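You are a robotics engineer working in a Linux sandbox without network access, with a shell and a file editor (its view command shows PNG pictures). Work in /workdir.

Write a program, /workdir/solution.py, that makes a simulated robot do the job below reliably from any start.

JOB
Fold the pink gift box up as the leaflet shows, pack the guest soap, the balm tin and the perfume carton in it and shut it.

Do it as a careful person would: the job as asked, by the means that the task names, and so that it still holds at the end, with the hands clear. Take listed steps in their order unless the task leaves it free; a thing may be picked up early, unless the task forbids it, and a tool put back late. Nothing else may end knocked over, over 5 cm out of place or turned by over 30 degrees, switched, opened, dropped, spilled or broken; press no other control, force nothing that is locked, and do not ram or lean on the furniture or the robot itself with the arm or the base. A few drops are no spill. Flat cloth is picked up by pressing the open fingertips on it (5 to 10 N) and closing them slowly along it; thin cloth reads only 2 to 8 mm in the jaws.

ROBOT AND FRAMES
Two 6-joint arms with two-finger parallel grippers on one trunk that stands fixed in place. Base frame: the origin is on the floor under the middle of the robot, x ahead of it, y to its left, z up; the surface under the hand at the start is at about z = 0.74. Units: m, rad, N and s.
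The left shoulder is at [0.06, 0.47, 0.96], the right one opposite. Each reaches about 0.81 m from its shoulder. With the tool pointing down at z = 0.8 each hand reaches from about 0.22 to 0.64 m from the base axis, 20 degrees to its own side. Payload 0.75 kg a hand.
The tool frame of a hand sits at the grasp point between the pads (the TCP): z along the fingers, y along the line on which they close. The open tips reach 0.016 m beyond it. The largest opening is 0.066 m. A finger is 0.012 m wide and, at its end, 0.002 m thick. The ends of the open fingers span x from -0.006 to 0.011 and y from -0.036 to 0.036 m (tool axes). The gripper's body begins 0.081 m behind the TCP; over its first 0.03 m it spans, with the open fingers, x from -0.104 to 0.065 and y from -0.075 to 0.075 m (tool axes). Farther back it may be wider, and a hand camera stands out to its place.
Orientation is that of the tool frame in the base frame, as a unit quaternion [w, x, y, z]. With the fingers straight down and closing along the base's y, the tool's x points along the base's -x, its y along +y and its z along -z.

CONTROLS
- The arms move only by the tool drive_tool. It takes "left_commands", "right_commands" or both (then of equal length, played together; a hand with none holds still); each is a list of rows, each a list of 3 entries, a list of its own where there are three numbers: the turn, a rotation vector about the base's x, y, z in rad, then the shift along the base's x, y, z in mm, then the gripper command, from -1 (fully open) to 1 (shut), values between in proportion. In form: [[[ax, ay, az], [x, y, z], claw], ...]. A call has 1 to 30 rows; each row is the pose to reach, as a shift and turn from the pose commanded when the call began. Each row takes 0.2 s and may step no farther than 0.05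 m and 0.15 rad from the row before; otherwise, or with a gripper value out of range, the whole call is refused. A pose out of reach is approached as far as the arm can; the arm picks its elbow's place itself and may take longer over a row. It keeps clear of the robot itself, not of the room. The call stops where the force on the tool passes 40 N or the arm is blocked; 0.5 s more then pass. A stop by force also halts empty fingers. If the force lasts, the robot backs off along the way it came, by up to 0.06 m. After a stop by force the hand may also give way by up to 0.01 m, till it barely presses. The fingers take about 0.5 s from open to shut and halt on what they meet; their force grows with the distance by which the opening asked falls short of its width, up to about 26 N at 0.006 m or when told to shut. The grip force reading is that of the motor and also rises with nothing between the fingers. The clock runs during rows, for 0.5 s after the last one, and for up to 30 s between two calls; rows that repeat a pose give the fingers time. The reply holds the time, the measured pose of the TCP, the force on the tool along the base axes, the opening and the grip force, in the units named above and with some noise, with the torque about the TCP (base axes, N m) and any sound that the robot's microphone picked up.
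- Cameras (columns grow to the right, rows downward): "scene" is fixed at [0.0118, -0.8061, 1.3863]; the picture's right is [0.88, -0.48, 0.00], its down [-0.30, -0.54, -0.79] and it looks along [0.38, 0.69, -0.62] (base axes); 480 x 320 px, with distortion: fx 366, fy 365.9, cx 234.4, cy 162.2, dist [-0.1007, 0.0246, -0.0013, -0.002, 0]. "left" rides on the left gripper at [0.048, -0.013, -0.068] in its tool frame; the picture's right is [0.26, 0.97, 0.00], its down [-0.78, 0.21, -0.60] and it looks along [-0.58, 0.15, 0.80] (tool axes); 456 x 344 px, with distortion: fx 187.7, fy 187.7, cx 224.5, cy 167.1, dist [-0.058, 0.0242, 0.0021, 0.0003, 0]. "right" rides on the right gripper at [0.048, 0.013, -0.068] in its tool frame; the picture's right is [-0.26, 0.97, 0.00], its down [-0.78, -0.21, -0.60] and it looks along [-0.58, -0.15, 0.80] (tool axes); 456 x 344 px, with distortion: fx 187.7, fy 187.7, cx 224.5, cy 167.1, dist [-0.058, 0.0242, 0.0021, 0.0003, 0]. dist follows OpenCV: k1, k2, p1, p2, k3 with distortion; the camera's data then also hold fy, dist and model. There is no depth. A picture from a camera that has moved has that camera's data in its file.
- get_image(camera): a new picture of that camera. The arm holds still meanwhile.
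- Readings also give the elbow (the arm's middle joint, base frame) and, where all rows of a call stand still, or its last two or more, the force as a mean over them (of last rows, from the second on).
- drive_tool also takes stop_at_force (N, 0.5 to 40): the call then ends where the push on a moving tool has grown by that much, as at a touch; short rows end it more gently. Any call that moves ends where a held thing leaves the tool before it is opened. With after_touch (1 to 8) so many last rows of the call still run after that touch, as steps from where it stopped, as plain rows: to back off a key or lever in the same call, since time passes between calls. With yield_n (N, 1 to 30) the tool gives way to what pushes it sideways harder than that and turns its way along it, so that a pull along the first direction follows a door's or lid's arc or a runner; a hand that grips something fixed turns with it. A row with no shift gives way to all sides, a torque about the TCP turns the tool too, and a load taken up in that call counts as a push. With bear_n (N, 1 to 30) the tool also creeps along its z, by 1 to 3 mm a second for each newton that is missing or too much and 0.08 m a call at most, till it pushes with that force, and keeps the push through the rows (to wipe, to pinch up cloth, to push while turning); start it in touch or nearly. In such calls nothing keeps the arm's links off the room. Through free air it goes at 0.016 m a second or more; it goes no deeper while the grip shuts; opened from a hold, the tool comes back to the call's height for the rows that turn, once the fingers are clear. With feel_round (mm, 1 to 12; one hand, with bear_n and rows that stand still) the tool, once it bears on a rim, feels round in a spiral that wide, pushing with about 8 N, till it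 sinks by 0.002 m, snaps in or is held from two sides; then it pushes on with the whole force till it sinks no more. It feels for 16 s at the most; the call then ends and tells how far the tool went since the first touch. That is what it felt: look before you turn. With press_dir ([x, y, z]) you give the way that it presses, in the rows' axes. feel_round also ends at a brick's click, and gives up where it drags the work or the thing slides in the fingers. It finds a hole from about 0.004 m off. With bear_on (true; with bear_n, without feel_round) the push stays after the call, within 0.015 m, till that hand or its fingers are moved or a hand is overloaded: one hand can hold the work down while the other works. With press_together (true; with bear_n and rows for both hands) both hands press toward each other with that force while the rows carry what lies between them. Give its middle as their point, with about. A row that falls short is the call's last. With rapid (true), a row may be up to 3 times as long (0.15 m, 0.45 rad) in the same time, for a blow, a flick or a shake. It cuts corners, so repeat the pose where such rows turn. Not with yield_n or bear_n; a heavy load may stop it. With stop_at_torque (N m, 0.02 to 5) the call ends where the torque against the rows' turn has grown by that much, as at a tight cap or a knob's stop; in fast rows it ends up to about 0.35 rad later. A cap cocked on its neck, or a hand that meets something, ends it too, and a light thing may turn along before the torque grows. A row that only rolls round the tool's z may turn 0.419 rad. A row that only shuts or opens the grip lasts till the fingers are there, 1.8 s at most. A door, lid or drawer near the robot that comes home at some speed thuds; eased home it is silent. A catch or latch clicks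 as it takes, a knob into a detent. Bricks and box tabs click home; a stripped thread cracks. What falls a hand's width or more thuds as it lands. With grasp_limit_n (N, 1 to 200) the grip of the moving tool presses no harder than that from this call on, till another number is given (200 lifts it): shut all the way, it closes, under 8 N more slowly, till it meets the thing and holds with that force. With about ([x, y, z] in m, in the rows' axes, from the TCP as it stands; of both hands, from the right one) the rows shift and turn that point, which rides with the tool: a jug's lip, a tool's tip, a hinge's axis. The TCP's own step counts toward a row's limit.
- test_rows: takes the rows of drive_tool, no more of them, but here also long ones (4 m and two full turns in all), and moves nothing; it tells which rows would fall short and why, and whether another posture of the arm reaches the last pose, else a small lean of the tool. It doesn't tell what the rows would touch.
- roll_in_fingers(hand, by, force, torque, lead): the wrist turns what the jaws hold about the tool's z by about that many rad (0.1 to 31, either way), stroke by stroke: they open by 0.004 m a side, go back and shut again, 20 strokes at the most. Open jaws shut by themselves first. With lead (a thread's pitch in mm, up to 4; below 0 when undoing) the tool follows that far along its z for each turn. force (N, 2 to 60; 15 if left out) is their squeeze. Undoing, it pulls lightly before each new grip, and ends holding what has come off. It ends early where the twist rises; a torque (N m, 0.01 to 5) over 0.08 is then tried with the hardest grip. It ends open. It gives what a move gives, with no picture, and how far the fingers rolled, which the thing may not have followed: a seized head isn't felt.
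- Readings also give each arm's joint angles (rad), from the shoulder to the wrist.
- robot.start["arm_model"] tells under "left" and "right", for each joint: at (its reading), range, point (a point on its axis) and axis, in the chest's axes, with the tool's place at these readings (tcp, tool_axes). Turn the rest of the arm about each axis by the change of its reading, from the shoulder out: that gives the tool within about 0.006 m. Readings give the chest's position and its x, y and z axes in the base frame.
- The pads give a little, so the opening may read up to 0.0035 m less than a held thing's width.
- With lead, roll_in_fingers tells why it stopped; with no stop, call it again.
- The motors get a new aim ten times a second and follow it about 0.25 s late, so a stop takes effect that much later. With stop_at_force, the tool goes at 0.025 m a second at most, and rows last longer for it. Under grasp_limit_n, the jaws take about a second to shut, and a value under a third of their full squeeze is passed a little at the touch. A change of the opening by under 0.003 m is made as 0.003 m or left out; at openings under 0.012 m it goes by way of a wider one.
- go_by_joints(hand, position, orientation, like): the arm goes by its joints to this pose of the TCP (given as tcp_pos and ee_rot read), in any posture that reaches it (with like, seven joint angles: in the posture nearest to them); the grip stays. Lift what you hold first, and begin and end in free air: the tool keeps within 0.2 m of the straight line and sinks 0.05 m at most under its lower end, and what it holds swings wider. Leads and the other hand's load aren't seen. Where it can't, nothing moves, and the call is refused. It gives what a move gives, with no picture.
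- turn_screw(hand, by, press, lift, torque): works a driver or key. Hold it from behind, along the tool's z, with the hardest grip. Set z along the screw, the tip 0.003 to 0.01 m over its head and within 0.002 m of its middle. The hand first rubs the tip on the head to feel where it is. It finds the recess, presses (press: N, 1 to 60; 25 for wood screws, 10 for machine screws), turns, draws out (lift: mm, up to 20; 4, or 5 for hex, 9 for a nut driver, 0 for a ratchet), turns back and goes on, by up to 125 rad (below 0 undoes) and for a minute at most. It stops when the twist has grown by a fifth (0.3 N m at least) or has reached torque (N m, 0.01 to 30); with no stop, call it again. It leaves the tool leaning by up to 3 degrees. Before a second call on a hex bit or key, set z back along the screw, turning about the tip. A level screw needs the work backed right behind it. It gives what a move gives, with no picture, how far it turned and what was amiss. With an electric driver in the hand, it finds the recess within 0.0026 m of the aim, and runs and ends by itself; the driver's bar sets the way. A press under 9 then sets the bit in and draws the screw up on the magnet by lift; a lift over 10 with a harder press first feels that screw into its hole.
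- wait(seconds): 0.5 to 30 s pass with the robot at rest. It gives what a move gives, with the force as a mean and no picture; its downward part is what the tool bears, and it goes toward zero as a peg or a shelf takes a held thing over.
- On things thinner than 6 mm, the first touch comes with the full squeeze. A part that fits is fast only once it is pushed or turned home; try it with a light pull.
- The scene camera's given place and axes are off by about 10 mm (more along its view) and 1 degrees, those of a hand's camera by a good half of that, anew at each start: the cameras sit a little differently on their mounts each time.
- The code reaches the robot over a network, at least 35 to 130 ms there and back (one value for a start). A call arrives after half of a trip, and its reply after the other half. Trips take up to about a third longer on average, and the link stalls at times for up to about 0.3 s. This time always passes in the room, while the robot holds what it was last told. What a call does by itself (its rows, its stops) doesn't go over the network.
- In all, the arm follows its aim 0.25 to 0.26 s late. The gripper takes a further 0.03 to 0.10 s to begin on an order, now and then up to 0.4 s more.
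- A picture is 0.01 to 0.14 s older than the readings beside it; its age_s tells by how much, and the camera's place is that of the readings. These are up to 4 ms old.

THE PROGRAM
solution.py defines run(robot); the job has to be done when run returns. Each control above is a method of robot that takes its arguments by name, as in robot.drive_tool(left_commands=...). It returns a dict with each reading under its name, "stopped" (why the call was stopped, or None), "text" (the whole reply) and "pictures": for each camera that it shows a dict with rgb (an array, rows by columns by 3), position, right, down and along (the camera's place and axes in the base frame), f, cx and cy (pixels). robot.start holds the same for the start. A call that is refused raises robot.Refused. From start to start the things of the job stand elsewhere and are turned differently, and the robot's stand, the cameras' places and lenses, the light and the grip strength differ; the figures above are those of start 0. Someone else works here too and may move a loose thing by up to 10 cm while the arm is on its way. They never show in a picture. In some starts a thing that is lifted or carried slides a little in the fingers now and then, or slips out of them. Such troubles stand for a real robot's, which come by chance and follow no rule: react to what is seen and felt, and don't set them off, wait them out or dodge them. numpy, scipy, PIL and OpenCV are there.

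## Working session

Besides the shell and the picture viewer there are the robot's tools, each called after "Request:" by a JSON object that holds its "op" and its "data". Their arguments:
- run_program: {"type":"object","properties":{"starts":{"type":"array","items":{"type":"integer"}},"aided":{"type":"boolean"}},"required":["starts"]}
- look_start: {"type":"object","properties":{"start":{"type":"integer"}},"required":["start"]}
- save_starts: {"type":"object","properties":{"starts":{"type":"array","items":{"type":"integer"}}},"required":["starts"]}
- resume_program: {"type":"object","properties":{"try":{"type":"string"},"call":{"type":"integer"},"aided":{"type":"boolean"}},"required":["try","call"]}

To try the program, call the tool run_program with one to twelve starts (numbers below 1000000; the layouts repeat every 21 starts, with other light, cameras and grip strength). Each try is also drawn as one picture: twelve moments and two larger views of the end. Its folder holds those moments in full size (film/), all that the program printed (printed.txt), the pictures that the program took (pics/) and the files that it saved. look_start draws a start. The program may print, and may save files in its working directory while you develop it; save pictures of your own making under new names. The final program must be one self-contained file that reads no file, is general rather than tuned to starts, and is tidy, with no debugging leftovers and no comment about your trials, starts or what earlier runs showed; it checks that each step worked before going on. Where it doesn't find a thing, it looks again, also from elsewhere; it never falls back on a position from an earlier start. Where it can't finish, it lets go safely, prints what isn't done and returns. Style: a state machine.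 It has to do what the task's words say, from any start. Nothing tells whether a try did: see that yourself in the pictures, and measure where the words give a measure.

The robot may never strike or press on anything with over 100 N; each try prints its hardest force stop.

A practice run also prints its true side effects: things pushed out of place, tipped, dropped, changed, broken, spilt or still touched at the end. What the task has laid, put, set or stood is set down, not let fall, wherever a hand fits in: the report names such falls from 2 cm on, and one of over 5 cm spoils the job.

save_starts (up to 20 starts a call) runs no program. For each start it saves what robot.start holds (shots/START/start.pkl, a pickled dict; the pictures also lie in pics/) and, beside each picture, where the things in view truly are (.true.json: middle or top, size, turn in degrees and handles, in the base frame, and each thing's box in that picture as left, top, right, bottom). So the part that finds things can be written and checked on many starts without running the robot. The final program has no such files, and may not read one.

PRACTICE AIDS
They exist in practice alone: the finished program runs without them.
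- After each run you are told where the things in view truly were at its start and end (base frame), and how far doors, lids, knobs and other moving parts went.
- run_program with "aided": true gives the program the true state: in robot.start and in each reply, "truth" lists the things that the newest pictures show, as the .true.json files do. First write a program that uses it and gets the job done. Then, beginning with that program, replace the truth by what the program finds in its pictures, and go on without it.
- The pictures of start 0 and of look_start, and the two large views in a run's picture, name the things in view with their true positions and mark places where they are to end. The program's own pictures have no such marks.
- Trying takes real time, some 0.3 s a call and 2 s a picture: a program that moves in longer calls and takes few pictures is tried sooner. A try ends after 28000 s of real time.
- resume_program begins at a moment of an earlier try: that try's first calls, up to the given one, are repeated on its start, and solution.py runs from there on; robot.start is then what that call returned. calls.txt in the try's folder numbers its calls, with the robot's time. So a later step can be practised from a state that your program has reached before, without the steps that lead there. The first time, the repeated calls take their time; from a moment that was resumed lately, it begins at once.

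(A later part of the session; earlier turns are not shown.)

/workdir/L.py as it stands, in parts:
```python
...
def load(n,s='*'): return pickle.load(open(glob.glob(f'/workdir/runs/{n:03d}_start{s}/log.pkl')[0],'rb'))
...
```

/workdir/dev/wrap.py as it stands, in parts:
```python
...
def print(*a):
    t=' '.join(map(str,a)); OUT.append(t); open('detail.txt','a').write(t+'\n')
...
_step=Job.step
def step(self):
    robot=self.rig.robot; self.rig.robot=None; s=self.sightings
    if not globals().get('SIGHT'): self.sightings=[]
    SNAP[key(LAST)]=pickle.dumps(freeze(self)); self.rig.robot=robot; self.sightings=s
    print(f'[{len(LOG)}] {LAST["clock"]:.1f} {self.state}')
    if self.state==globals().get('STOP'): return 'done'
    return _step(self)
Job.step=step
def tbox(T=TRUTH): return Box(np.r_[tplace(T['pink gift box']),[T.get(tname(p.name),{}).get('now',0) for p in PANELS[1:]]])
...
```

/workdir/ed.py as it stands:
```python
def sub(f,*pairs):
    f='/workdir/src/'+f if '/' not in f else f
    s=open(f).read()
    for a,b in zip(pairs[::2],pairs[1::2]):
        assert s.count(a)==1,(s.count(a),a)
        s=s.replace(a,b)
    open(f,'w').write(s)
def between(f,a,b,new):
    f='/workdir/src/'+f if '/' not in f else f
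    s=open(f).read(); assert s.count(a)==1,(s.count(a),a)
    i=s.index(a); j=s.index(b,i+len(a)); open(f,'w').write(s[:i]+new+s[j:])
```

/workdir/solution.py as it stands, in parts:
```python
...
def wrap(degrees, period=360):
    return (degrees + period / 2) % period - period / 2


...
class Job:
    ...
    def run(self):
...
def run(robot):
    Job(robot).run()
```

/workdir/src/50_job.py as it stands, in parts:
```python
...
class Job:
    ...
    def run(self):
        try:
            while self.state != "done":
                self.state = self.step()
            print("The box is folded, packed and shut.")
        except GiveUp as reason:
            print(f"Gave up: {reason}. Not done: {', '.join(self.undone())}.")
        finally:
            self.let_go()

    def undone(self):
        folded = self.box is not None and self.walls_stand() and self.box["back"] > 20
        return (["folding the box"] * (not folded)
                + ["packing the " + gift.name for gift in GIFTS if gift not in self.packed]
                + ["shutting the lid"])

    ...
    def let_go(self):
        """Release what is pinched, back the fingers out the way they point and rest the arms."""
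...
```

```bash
        """Fold the side walls up."""
        for end in ENDS:
            if self.box["side", end] < 58:
                self.fold(self.hand_at(end), side_leaf(end), 141)
                return "sides"
        return "ears"

    def ears(self):
        """Turn the four ears in."""
        for end in ENDS:
            for name, way, angle in (("front ear", -1, 155), ("back ear", 1, 150)):
                if self.box[name, end] < 62:
                    self.attempt("folding the ears", 9)
                    self.fold_ear(self.hand_at(end), (name, end), way, angle)
                    self.look(("side", end))
                    return "ears"
        return "advance"

    def fold_ear(self, arm, ear, way, angle):
        """Pinch an ear and turn it in by an angle; it springs back."""
        name, end = ear
        grip = ear_grip(arm, end, way, self.box[ear], self.box["side", end])
        self.unsure = [ear, ("side", end)]
        self.hover(arm, grip.opened(30).raised(60))
        self.work(arm, grip.opened(30), grip, grip, grip, step=20)
        self.check_pinch(arm, name)
        self.work(arm, *[ear_grip(arm, end, way, a) for a in np.linspace(self.box[ear], angle, 10)],
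                  step=12)
        self.check_pinch(arm, name)
        self.box[ear] = sprung_back(angle - 8)
        self.work(arm, *[ear_grip(arm, end, way, a) for a in np.linspace(angle, 104, 4)])
        free = ear_grip(arm, end, way, 104).opened(36)
        self.work(arm, free, free, free, free.raised(60))

    # ---- second stage: the front wall

    def hook(self):
        """Crease the top of the front wall beforehand, so that it will hook over the ears."""
        right, left = self.arms
        if self.box["top"] + self.box["inner"] > 62:
            return "front"
        self.attempt("creasing the top of the front wall", 6)
        self.unsure = ["top", "front"]
        if self.box["top"] + self.box["inner"] < 12:
            self.prise(right, TOP_LEAF)
        self.pin(left, TOP_LEAF.pin(left), 20)
        self.swing(right, TOP_LEAF, 50, last_tilt=42)
        self.swing(right, TOP_LEAF._replace(width=0), 155, radius=0.52, extra=3, last_tilt=42)
        self.box["top"] = 74
        self.look("top", "front", at=TOP_LEAF.sight())
        return "hook"

    def walls_stand(self):
        return min(self.box[name] for name in SIDES + ["front"]) > 78

    def front(self):
        """Roll the front wall over the ears and lock it; a click tells that it is locked."""
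        if self.walls_stand() and self.rig.clicks:
            self.box.update(LOCKED)
            return "advance"
        self.attempt("locking the front wall", 5)
        self.unsure, self.rig.clicks = FRONT + SIDES, 0
        if self.walls_stand():
            self.hover(self.right, front_grip(self.right).opened(50).raised(50))
            self.work(self.right, front_grip(self.right).opened(50))
        else:
            if self.box["front"] < 8:
                self.lift_front()
            self.roll()
        self.lock()
        self.box.update(LOCKED)
        self.look(*self.unsure)
        return "front"

    def lift_front(self):
        """Give the front wall a first bend by lifting it by the inner wall."""
        right, left = self.arms
        self.pin(left, touch(left, (25, 36, 4), -90, 44), 18)
        self.work(right, nip(right, 0, 30, 70), nip(right, 0, 30), step=20)
        self.work(right, *[nip(right, 0)] * 4, *[nip(right, a, force=3) for a in (10, 20, 30, 38)],
                  step=10)
        self.work(right, nip(right, 14), *[nip(right, 14, 30)] * 3, nip(right, 14, 30, 60), step=20)
        self.box["front"] = 12
        self.look("front", at=(0, -30, 10))

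    def roll(self):
        """Stand the front wall up and hook its top over one ear, then over the other."""
        right, left = self.arms
        self.reach_over_side(1)
        self.work(right, before_front(right, -150, 45), before_front(right, -135, 10))
        self.work(right, before_front(right, -115, 2), before_front(right, -100, 2),
                  before_front(right, -88, 3).pushing(y=2), front_push(right, 22, 3),
                  front_push(right, 40, 4), front_push(right, 55, 4.5), step=8)
        self.draw_side(1)
        self.work(right, front_push(right, 60, 4.5), front_push(right, 75, 5),
                  front_push(right, 88, 6.5), step=8)
        self.work(right, *[front_roll(right, -22, 30, 10, 20).pushing(y=5.5)] * 2, step=5)
        self.work(right, *[front_roll(right, -22, 30, 0, 20).pushing(y=4, z=-12)] * 2, step=5)
        self.release_side(1)
        self.reach_over_side(-1)
        self.work(right, *[front_roll(right, -22, 30, 8, 20).pushing(y=5.5)] * 2, step=5)
        self.draw_side(-1)
        self.work(right, front_roll(right, -12, 30).pushing(y=4, z=-3),
                  front_roll(right, 5, 28).pushing(y=1, z=-10), step=5)
        self.release_side(-1)
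        self.rest(left)
        for dip, height in ((22, 24), (40, 21), (60, 20), (75, 18)):
            self.work(right, *[front_roll(right, dip, height).pushing(z=-12)] * 2, step=4)

    def reach_over_side(self, end):
        """Set the left hand astride a side wall, with its inner tip pinning the floor."""
        self.work(self.left, brace(end, FULL_OPEN, 75))
        self.work(self.left, brace(end, FULL_OPEN), brace(end, FULL_OPEN, force=PRESS), step=12)

    def draw_side(self, end):
        """Close the left jaws until the side wall stands upright."""
        # Drawing the left wall drags the tip toward the shoulder, which adds to its push.
        forces = np.linspace(PRESS, PRESS - 7 * (end < 0), 9)
        widths = np.r_[np.linspace(FULL_OPEN, 39, 8), 39]
        self.work(self.left, *[brace(end, width, force=f) for width, f in zip(widths, forces)])

    def release_side(self, end):
        way = (39, 4), (44, 7), (52, 8), (60, 8), (60, 75)
        self.work(self.left, *[brace(end, width, height) for width, height in way], step=20)

    def lock(self):
        """Pinch the inner wall against the front wall until its tabs snap into their slots."""
        right = self.right
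        pinch = touch(right, (0, -50, 13), 90, 0)
        low = pinch.raised(-6.5)
        self.work(right, *[pinch] * 5, step=20)
        for _ in range(4):
            if right.width < DOUBLE_WALL:
                break
            self.work(right, *[pinch.opened(26)] * 3, *[low.opened(26).pushing(z=-5)] * 2)
            self.work(right, *[low] * 4)
        closed = right.width < DOUBLE_WALL
        self.work(right, *[pinch.raised(-1).pushing(z=-6)] * 2)
        self.work(right, *[pinch.opened(30)] * 3, pinch.opened(30).raised(77), step=20)
        if closed and not self.rig.clicks:
            rim, above = rim_hold(right), rim_hold(right, z=75)
            self.work(right, above)
            self.work(right, rim, *[rim.pushing(z=-14)] * 2, above, step=10)

    # ---- third stage: the back ears and the lid's wings

    def tuck(self):
        """Crease the back ears fully against the side walls, so that they clear the back wall."""
        for end in ENDS:
            if self.box["back ear", end] < 86:
                self.attempt("creasing the back ears", 6)
                flat = self.squeeze_ear(self.hand_at(end), end)
                self.look()
                self.box["back ear", end] = 90 if flat else 80
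                return "tuck"
        return "wings"

    def squeeze_ear(self, arm, end):
        """Close the jaws over a corner; tell if they felt the ear lie flat on the side wall."""
        angles = np.linspace(74, 172, 9)
        wide, shut = ear_squeeze(arm, end, 74, 18), ear_squeeze(arm, end, 172).opened(0)
        self.pin(self.other(arm), floor_pin(self.other(arm), end), 14)
        self.work(arm, wide.raised(45), grasp_limit_n=HARD_GRIP)
        self.work(arm, wide, *[ear_squeeze(arm, end, a, -2) for a in angles], shut, shut, step=15)
        flat = 4 < arm.width < 11
        self.work(arm, *[ear_squeeze(arm, end, a, 12) for a in angles[:0:-1]],
                  ear_squeeze(arm, end, 90, 12).raised(45))
        return flat

    def wings(self):
        """Crease the lid's wings so far that they spring back to upright."""
        for end in ENDS:
            if self.box["wing", end] < 80:
                self.fold(self.hand_at(end), wing_leaf(end, self.stages[0].lean), 178, extra=2)
                return "wings"
        return "advance"

    # ---- last stage: the lid, the gifts and shutting

    def flap(self):
        """Crease the lid's flap only part way: its spring is what will hold the lid shut."""
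        if self.box["flap"] < 48:
            self.fold(self.left, FLAP_LEAF, 125)
            return "flap"
        return "back"

    def back(self):
        """Tip the box to get a finger under the lid, and fold the back wall up."""
        right, left = self.arms
        if self.box["back"] > 20:
            return "pack"
        self.attempt("folding the back wall", 4)
        self.unsure = ["back", "lid"]
        grip = front_grip(right)
        self.hover(right, grip.opened(34).raised(50))
        self.work(right, grip.opened(34), step=20)
        self.work(right, *[grip] * 4, front_grip(right, 8), front_grip(right, 16), step=5)
        self.work(left, behind_lid(left, 270, 120), behind_lid(left, 250, 50),
                  behind_lid(left, 230, 12), behind_lid(left, 170, 14), step=20)
        self.work(right, front_grip(right, 8), grip, grip.pushing(z=-10), step=5)
        way = [lid_push(left, back, max(8, self.box["lid"]), out, force=1.5)
               for back, out in ((15, 75), (30, 60), (45, 45), (60, 45), (82, 45))]
        self.work(left, *way, step=12)
        self.work(left, *[pose.pushing() for pose in way[:0:-1]],
                  behind_lid(left, 230, 60), behind_lid(left, 240, 130), step=20)
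        self.work(right, grip, *[grip.opened(34)] * 3, grip.opened(34).raised(50))
        self.box["back"] = 33
        self.look("back", "lid", at=(0, 50, 40))
        return "back"

    def pack(self):
        """Lay the next gift in its berth and see that it lies there."""
        gift = next((gift for gift in GIFTS if gift not in self.packed), None)
        if gift is None:
            return "shut"
        self.attempt("packing the " + gift.name, 7)
        arm = self.gift_hand(gift)
        self.rest(*self.arms)
        berth = placed(V(BERTH[gift]), self.box.place)[0] + self.box.place[2] * UP
        grip, place = self.pick(arm, gift, berth)
        if carry_room(self.room, arm, grip, berth) <= 10:
            self.put_aside(arm, gift, grip, place)
            return "pack"
        self.put(arm, gift, grip, place, berth, CARD)
        quality, place = fit_gift([self.rig.picture(arm)], gift, berth)
        if quality < 0.55 or norm((place - berth)[:2]) > 18:
            raise Trouble(f"the {gift.name} doesn't lie in its place in the box")
        self.go(arm, *self.rising(arm, 160))
        self.packed.add(gift)
        self.look(at=(0, 30, 40))
        return "pack"

    def shut(self):
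        """Shut the lid, and see with the hands off it that it stays shut."""
        if self.box["back"] > 80 and self.box["back"] + self.box["lid"] > 172:
            return "done"
        self.attempt("shutting the lid", 4)
        self.unsure = ["back", "lid", "flap"]
        self.raise_lid()
        self.lower_lid()
        self.box.update({"back": 88, "lid": 92, "flap": 88})
        self.look("back", "lid", at=(0, 0, 30))
        return "shut"

    def raise_lid(self):
        """While the right hand holds the box, the left swings the lid half over and keeps it so."""
        right, left = self.arms
        back, lid = self.box["back"], max(self.box["lid"], 5)
        self.hover(right, rim_hold(right, z=75))
        self.work(right, rim_hold(right), rim_hold(right).pushing(z=-16), step=10)
        self.work(left, behind_lid(left, 240, 150), behind_lid(left, 230, 60),
                  lid_push(left, back, lid, off=20), grasp_limit_n=HARD_GRIP)
        backs = np.linspace(back + 10, 90, 4)
        widths = np.interp(backs + lid, (25, 50, 65, 95), (0, 30, 46, 62))
        way = [lid_push(left, a, lid, width=width, force=1.4) for a, width in zip(backs, widths)]
        way += [lid_push(left, 90, a, width=62, force=2) for a in (max(lid, 25), 50)]
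        self.work(left, *way, step=8)
        self.work(left, lid_push(left, 90, 51, width=62))
        self.work(right, rim_hold(right), rim_hold(right, -43, 52), rim_hold(right, -80, 53),
                  before_flap(right, -95, 80), step=10)
        self.work(right, viewpoint(right, V(0, -20, 40), 230, 55, lean=5))
        self.box.update({"back": 90, "lid": 51})
        self.measure(["back", "lid"])

    def lower_lid(self):
        """The left hand presses the lid down as the right guides the flap behind the front wall."""
        right, left = self.arms
        pose = left.pose()
        tip = pose.p + pose.R @ V(2.5, -pose.width / 2 - 1, TIP) - self.box.place * V(1, 1, 0)
        tip = tip @ Rz(self.box.place[2]) - V(0, WALL_Y, 42.5)

        def hold(angle, forward=0, down=0):
            return straddle(left, angle, tip[0], norm(tip[1:])).pushing(y=-forward, z=-down)

        self.work(left, hold(64), hold(64), step=5)
        self.box.update({"back": 90, "lid": 64})
        self.measure(["back", "lid"])
        lid, flap = self.box["lid"] + self.box["back"] - 90, self.box["flap"]
        self.work(right, before_flap(right, -95, 80))
        self.work(right, flap_push(right, lid, flap, off=10), flap_push(right, lid, flap), step=5)
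        self.work_both([flap_push(right, lid, a, 4) for a in (78, 92, 106)],
                       [hold(64, force) for force in (0, 0, 1, 2, 3)], step=4)
        self.work_both([flap_push(right, a, 106, 4) for a in np.linspace(lid, 77, 9)],
                       [hold(64 + (79 - lid) * t, 3, t) for t in np.linspace(0, 1, 9)], step=100)
        self.work_both([before_flap(right, -48, 47).pushing(y=3), before_flap(right, -56, 50),
                        before_flap(right, -70, 58)],
                       [hold(84, 3, 5), hold(84, 3, 5), hold(86, 1, 5), hold(88, 0, 5)], step=4)
        self.work(right, before_flap(right, -110, 80))
        self.work(left, hold(90, 0, 6), step=5)
        self.work(left, hold(90), hold(82), step=2)


def run(robot):
    Job(robot).run()
E
cat > e1.py <<'E'
from ed import *
sub('20_model.py','TOP_Y, INNER_Y, INNER = -97.8, -104.5, 38.0\n','TOP_Y, INNER_Y = -97.8, -104.5\n',
 'CARD = 3.0\n','CARD = 3.0              # the card\'s thickness\nDOUBLE_WALL = 11.5      # the locked front wall is no thicker than this\n# Where the creases lie in the flat blank, and how deep the panels beyond them are.\n',
 'def cut_panels():\n','def cut_panels():\n    """The panels of the blank; "top" and "inner" are those that roll over the front wall."""\n')
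sub('30_vision.py',
 '    cv2.drawContours(solid, cv2.findContours(solid, cv2.RETR_EXTERNAL, cv2.CHAIN_APPROX_SIMPLE)[0], -1, 1, -1)\n',
 '    outlines = cv2.findContours(solid, cv2.RETR_EXTERNAL, cv2.CHAIN_APPROX_SIMPLE)[0]\n    cv2.drawContours(solid, outlines, -1, 1, -1)\n',
 '        self.table = (red - blue < np.minimum(0.15, 0.22 + 0.15 * light)) & (red < 0.13) & (light > -1.1)\n',
 '        self.table = ((red - blue < np.minimum(0.15, 0.22 + 0.15 * light)) & (light > -1.1)\n                      & (red < 0.13))\n',
 '        self.blobs = {SOAP: cream, TIN: cream, CARTON: filled(grown(grown(self.gifts[CARTON], 2), -2))}\n',
 '        purple = filled(grown(grown(self.gifts[CARTON], 2), -2))\n        self.blobs = {SOAP: cream, TIN: cream, CARTON: purple}\n',
 '        return self.project((points - self.eye - error[3:]) @ rot(np.radians(error[:3])) @ self.axes)\n',
 '        turn = rot(np.radians(error[:3]))\n        return self.project((points - self.eye - error[3:]) @ turn @ self.axes)\n',
 '    shift = steps[6:-6][best[1]] + (0.25 * (before - after) / (before + after - 2 * here - 1e-6))[best]\n',
 '    vertex = 0.25 * (before - after) / (before + after - 2 * here - 1e-6)\n    shift = steps[6:-6][best[1]] + vertex[best]\n',
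 '''        points, turns = Box(x[:size]).edges()
        return np.concatenate([
            np.sum((view.pixels(points[i] + depth * turns[i, :, 2], error) - pixels) * normals, 1)
            for view, error, (i, depth, pixels, normals) in zip(views, x[size:].reshape(-1, 6), marks)])
''','''        (points, turns), cameras = Box(x[:size]).edges(), x[size:].reshape(-1, 6)
        return np.concatenate([
            np.sum((view.pixels(points[i] + depth * turns[i, :, 2], error) - pixels) * normals, 1)
            for view, error, (i, depth, pixels, normals) in zip(views, cameras, marks)])
''',
 '''    _, errors, matches = fit_outline([view], blank, 0 * blank.values, (4, 20) if view.arm else (1, 15),
''','''    camera_spread = (4, 20) if view.arm else (1, 15)
    _, errors, matches = fit_outline([view], blank, 0 * blank.values, camera_spread,
''',
 '''        place = max((values[:3] + shift for shift in shifts), key=lambda p: score(np.r_[p, values[3:]]))
        return np.r_[climb(lambda p: score(np.r_[p, values[3:]]), place, (12, 12, 4))[1], values[3:]]
''','''        def score_at(place):
            return score(np.r_[place, values[3:]])

        place = max((values[:3] + shift for shift in shifts), key=score_at)
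        return np.r_[climb(score_at, place, (12, 12, 4))[1], values[3:]]
''',
 '"""The outline of the table top as far as it has been seen: rows (a, b, c) of a x + b y + c < 0."""',
 '"""The table top as far as it has been seen: rows (a, b, c) of a x + b y + c < 0."""',
 '''    support, place = max((climb(score, start, (8, 8, 12), 5) for start in starts), key=lambda f: f[0])
''','''    fits = [climb(score, start, (8, 8, 12), 5) for start in starts]
    support, place = max(fits, key=lambda fit: fit[0])
''',
 'def calibrate(arms, sightings, blank):','def fit_arms(arms, sightings):')
sub('40_plan.py','''        return beyond((z * depth - x * height) / np.hypot(depth, height), np.abs(y) - half, z - height)
''','''        off_face = (z * depth - x * height) / np.hypot(depth, height)
        return beyond(off_face, np.abs(y) - half, z - height)
''')
sub('45_poses.py','''        return self.wedge(arm, radius * c + 2 * s, 1.5 + radius * s - 2 * c, force * s, force * c, tilt)
''','''        out, up = radius * c + 2 * s, 1.5 + radius * s - 2 * c
        return self.wedge(arm, out, up, force * s, force * c, tilt)
''',
'''    return touch(arm, point, 90 + 90 * end, 2, 56 * s + 3 * c + spare, roll=-arm.side * end * angle / 2)
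''','''    width = 56 * s + 3 * c + spare
    return touch(arm, point, 90 + 90 * end, 2, width, roll=-arm.side * end * angle / 2)
''','def brace(arm, end,','def brace(end,',
'def lid_push(arm, back, lid, out, width=0, force=0, off=2.5):\n','def lid_push(arm, back, lid, out=56, width=0, force=0, off=2.5):\n    """The leading tip pushes on the lid\'s outer face, at these angles of back wall and lid."""\n',
'def straddle(arm, lid, x=0','def straddle(arm, lid, x=0',
'    def wedge(self, arm, out, up, push_in=0, push_up=0, tilt=42):\n','    def wedge(self, arm, out, up, push_in=0, push_up=0, tilt=42):\n        """The trailing tip of the slanted hand is this far out from the hinge and up."""\n',
'def front_push(arm, angle, force):\n','def front_push(arm, angle, force):\n    """The trailing tip pushes on the outer face of the front wall, raised by an angle."""\n',
'def flap_push(arm, lid, flap, force=0, off=2.5):\n','def flap_push(arm, lid, flap, force=0, off=2.5):\n    """The tips push on the flap\'s outer face, at these angles of lid and flap."""\n')
between('45_poses.py','class Leaf(','    def point(self, out, up)','''class Leaf(NamedTuple):
    """A panel that lies flat, and how the hands go about raising it."""
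    name: object
    hinge: tuple        # a point on its crease
    depth: float        # from the crease to the edge
    azimuth: float      # the way the hand comes, over the edge to the crease
    width: float        # the opening of that hand while it swings the panel
    hold: tuple         # where the other hand pins the card down, and its tilt
    lean: float = 0
    levers: tuple = ((7, 20), (15, 26))     # inset of the inner tip and angle of each lift

''')
sub('45_poses.py','''        return touch(arm, (*self.hold, 4), self.azimuth + 180, self.hold_tilt)
''','''        x, y, tilt = self.hold
        return touch(arm, (x, y, 4), self.azimuth + 180, tilt)
''')
between('45_poses.py','def side_leaf(end):','def side_point(','''def side_leaf(end):
    return Leaf(("side", end), (SIDE_X * end, 0), WALL, azimuth=90 + 90 * end, width=60,
                hold=(-42 * end, 0, 36))


def wing_leaf(end, lean):
    return Leaf(("wing", end), (WING_X * end, 152), WING, azimuth=90 + 90 * end, width=40,
                hold=(-24 * end, 116, 38), lean=lean)


TOP_LEAF = Leaf("top", (0, TOP_Y), 44.7, azimuth=90, width=50, hold=(0, -70, 44),
                levers=((1, 22), (8, 28)))
FLAP_LEAF = Leaf("flap", (0, FLAP_Y), FLAP, azimuth=-90, width=40, hold=(0, 120, 40))


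''')
sub('00_head.py','from itertools import product\n','from itertools import product\nfrom typing import NamedTuple\n',
'''class Pose(namedtuple("Pose", "p R width force", defaults=(0, ZERO))):
    """A hand's position, axes, opening and the force that its fingertips exert."""
''','''class Pose(NamedTuple):
    """A hand's position, axes, opening and the force that its fingertips exert."""
    p: np.ndarray
    R: np.ndarray
    width: float = 0
    force: np.ndarray = ZERO
''')
sub('47_stages.py','''            poses += [(arm, ear_grip(arm, end, way, angle)) for way in (1, -1) for angle in (0, 160)]
''','''            poses += [(arm, ear_grip(arm, end, way, a)) for way in (1, -1) for a in (0, 160)]
''','''        places = V(*product(range(260, 500, 10), range(-120, 121, 15), range(yaw - 28, yaw + 29, 7)))
''','''        yaws = range(yaw - 28, yaw + 29, 7)
        places = V(*product(range(260, 500, 10), range(-120, 121, 15), yaws))
''','''    wings = plan_stage(room, box, [(yaw, end_poses(arms, yaw, lean), lean, handicap)
                                   for yaw, lean, handicap in ((-90, -12, 0), (-90, -25, 3), (90, 0, 6))])
''','''    wings = plan_stage(room, box, [
        (yaw, end_poses(arms, yaw, lean), lean, handicap)
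        for yaw, lean, handicap in ((-90, -12, 0), (-90, -25, 3), (90, 0, 6))])
''','''        places.append(tries[np.argmax(2 * np.minimum(gap, min(25, 100 * t)) - norm(detours, axis=1))])
''','''        merit = 2 * np.minimum(gap, min(25, 100 * t)) - norm(detours, axis=1)
        places.append(tries[merit.argmax()])
''','''    points = placed(box.moved(ZERO).edges()[0][::3], [box.place] + route(room, box, stage.box.place))
''','''    places = [box.place] + route(room, box, stage.box.place)
    points = placed(box.moved(ZERO).edges()[0][::3], places)
''','def leaf_poses(arm, other, leaf):\n','def leaf_poses(arm, other, leaf):\n    """The poses that tell whether the hands have room to fold a flat panel."""\n',
'def front_poses(right, left):\n','def front_poses(right, left):\n    """The telling poses for the front wall."""\n',
'def lid_poses(right, left):\n','def lid_poses(right, left):\n    """The telling poses for the flap, the back wall, packing and shutting."""\n')
between('/workdir/dev/wrap.py','_cal=calibrate',"; print('  CAL'","_cal=fit_arms\ndef fit_arms(arms,s):\n    b,m=_cal(arms,s)")
E
python3 e1.py; cat > mk.sh <<'E'
#!/bin/bash
# usage: mk.sh files... -> solution.py
python3 - "$@" <<'P'
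import sys
open('/workdir/solution.py','w').write('\n\n\n'.join(t for t in (open(f).read().strip('\n') for f in sys.argv[1:]) if t)+'\n')
P
python3 -m py_compile /workdir/solution.py
E
: > dev/x1.py; ./mk.sh src/*.py; awk 'length>100 {print FNR": "$0}' solution.py; wc solution.py; python3 -c "import solution"; ls *.py | tr '\n' ' '
```

```text
 2098 11941 96069 solution.py
L.py at.py ba.py dry.py e1.py ed.py ez.py fing.py fl.py fmax.py hid.py lag.py lay.py lib.py lv.py mont.py outline.py rooms.py sl.py sm.py solution.py t.py 
```

```bash
cd /workdir && cat > replay.py <<'E'
import sys,pickle,glob,numpy as np,traceback
import solution as S
L=pickle.load(open(f'runs/{int(sys.argv[1]):03d}_start{sys.argv[2]}/log.pkl','rb'))
def flat(x):
    if isinstance(x,dict): return [v for k in sorted(x) for v in flat(x[k])]
    if isinstance(x,(list,tuple)): return [v for y in x for v in flat(y)]
    return [hash(x)%1000 if isinstance(x,str) else float(x)]
class R:
    Refused=type('Refused',(Exception,),{})
    start=L[0]['r']; i=0
    def __getattr__(s,tool):
        def f(**k):
            R.i+=1; l=L[R.i]; a,b=flat(k),flat(l['k'])
            where=[x.name for x in traceback.extract_stack()[3:-3] if x.name not in('step','go','work','move','run')]
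            if l['tool']!=tool: print(R.i,'TOOL',tool,l['tool'],where); sys.stdout.flush(); import os; os._exit(0)
            if len(a)!=len(b): print(R.i,'len',len(a),len(b),where)
            elif np.abs(np.subtract(a,b)).max()>0.02: print(R.i,round(np.abs(np.subtract(a,b)).max(),2),where)
            return l['r']
        return f
S.run(R()); print(R.i,len(L))
E
time python3 replay.py 58 20
```

```text
32 len 21 84 ['let_go', 'rest']
33 TOOL go_by_joints get_image ['let_go', 'jump']
real	0m3.812s
user	0m3.382s
sys	0m0.369s
```

```bash
cd /workdir && sed -i 's/^S.run(R())/S.Job.let_go_=S.Job.let_go\ndef lg(s):\n    if sys.exc_info()[0]: traceback.print_exc(limit=-3)\n    s.let_go_()\nS.Job.let_go=lg\nS.run(R())/' replay.py; python3 replay.py 58 20
```

```text
32 len 21 84 ['lg', 'let_go', 'rest']
33 TOOL go_by_joints get_image ['lg', 'let_go', 'jump']Traceback (most recent call last):
  File "/workdir/solution.py", line 1210, in plan_stages
    front = plan_stage(room, box, [(0, front_poses(*arms), 0, 0)])
                                       ~~~~~~~~~~~^^^^^^^
  File "/workdir/solution.py", line 1168, in front_poses
    (left, brace(left, 1, 60, 75)), (left, brace(left, -1, 60))]
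           ~~~~~^^^^^^^^^^^^^^^^^
  File "/workdir/solution.py", line 1034, in brace
    R = Ry(-6 * end) @ aim(-90, 27)
           ~~~^~~~~
TypeError: unsupported operand type(s) for *: 'int' and 'Arm'
```

```bash
cd /workdir && sed -i 's/brace(left, /brace(/g' src/47_stages.py && ./mk.sh src/*.py && time python3 replay.py 58 20
```

```text
302 0.55 ['wings', 'fold', 'prise', 'lever']
303 3.57 ['wings', 'fold', 'prise', 'lever']
304 0.68 ['wings', 'fold', 'prise', 'lever']
305 0.04 ['wings', 'fold', 'prise', 'lever']
306 0.58 ['wings', 'fold', 'prise', 'lever']
307 3.57 ['wings', 'fold', 'prise', 'lever']
308 0.55 ['wings', 'fold', 'prise', 'lever']
309 0.03 ['wings', 'fold', 'prise', 'lever']
310 0.33 ['wings', 'fold', 'prise', 'look']
316 0.33 ['wings', 'fold', 'swing']
319 0.32 ['wings', 'fold', 'swing']
321 0.32 ['wings', 'fold', 'look']
326 0.43 ['wings', 'fold', 'prise', 'lever']
327 3.57 ['wings', 'fold', 'prise', 'lever']
328 2.7 ['wings', 'fold', 'prise', 'lever']
329 0.04 ['wings', 'fold', 'prise', 'lever']
330 0.59 ['wings', 'fold', 'prise', 'lever']
331 3.57 ['wings', 'fold', 'prise', 'lever']
332 0.56 ['wings', 'fold', 'prise', 'lever']
333 0.03 ['wings', 'fold', 'prise', 'lever']
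334 0.33 ['wings', 'fold', 'prise', 'look']
337 0.33 ['wings', 'fold', 'pin', 'hover']
340 0.33 ['wings', 'fold', 'swing']
342 17.0 ['wings', 'fold', 'swing']
343 17.0 ['wings', 'fold', 'swing']
345 5.99 ['wings', 'fold', 'look']
352 0.33 ['turn', 'hover']
355 0.33 ['turn']
356 0.33 ['turn']
357 0.33 ['turn', 'look']
360 0.33 ['flap', 'fold', 'prise', 'hover']
364 0.2 ['flap', 'fold', 'prise', 'lever']
368 0.08 ['flap', 'fold', 'prise', 'lever']
370 0.05 ['flap', 'fold', 'prise', 'look']
373 0.33 ['flap', 'fold', 'pin', 'hover']
376 0.05 ['flap', 'fold', 'swing']
379 0.05 ['flap', 'fold', 'swing']
381 0.32 ['flap', 'fold', 'look']
384 0.33 ['back', 'hover']
388 0.05 ['back']
392 len 63 56 ['back']
393 0.33 ['back', 'look']
441 0.33 ['shut', 'raise_lid', 'hover']
444 0.05 ['shut', 'raise_lid']
456 4.67 ['shut', 'lower_lid', 'work_both']
457 1.79 ['shut', 'lower_lid', 'work_both']
458 0.09 ['shut', 'lower_lid', 'work_both']
460 0.05 ['shut', 'lower_lid']
461 0.15 ['shut', 'lower_lid']
462 1.02 ['shut', 'look']
The box is folded, packed and shut.
468 469
real	0m12.885s
user	0m12.734s
sys	0m0.539s
```

```bash
cd /workdir && python3 - <<'E'
from ed import *
sub('50_job.py','''        except GiveUp as reason:
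            print(f"Gave up: {reason}. Not done: {', '.join(self.undone())}.")
        finally:
            self.let_go()
''','''        except Exception as reason:     # whatever it is, the hands have to let go
            print(f"Gave up: {reason}. Not done: {', '.join(self.undone())}.")
        self.let_go()
''')
sub('/workdir/dev/wrap.py',"    return _step(self)\n","""    try: return _step(self)
    except GiveUp: raise
    except Exception as e:
        print('EXC',repr(e),[f'{f.name}:{f.lineno}' for f in traceback.extract_tb(e.__traceback__)][-6:]); raise
""")
E
./mk.sh src/*.py dev/wrap.py dev/x1.py; df -h /workdir | tail -1; du -sh runs
```

```text
/dev/vda        252G   11G   72G  13% /
8.8G	runs
```

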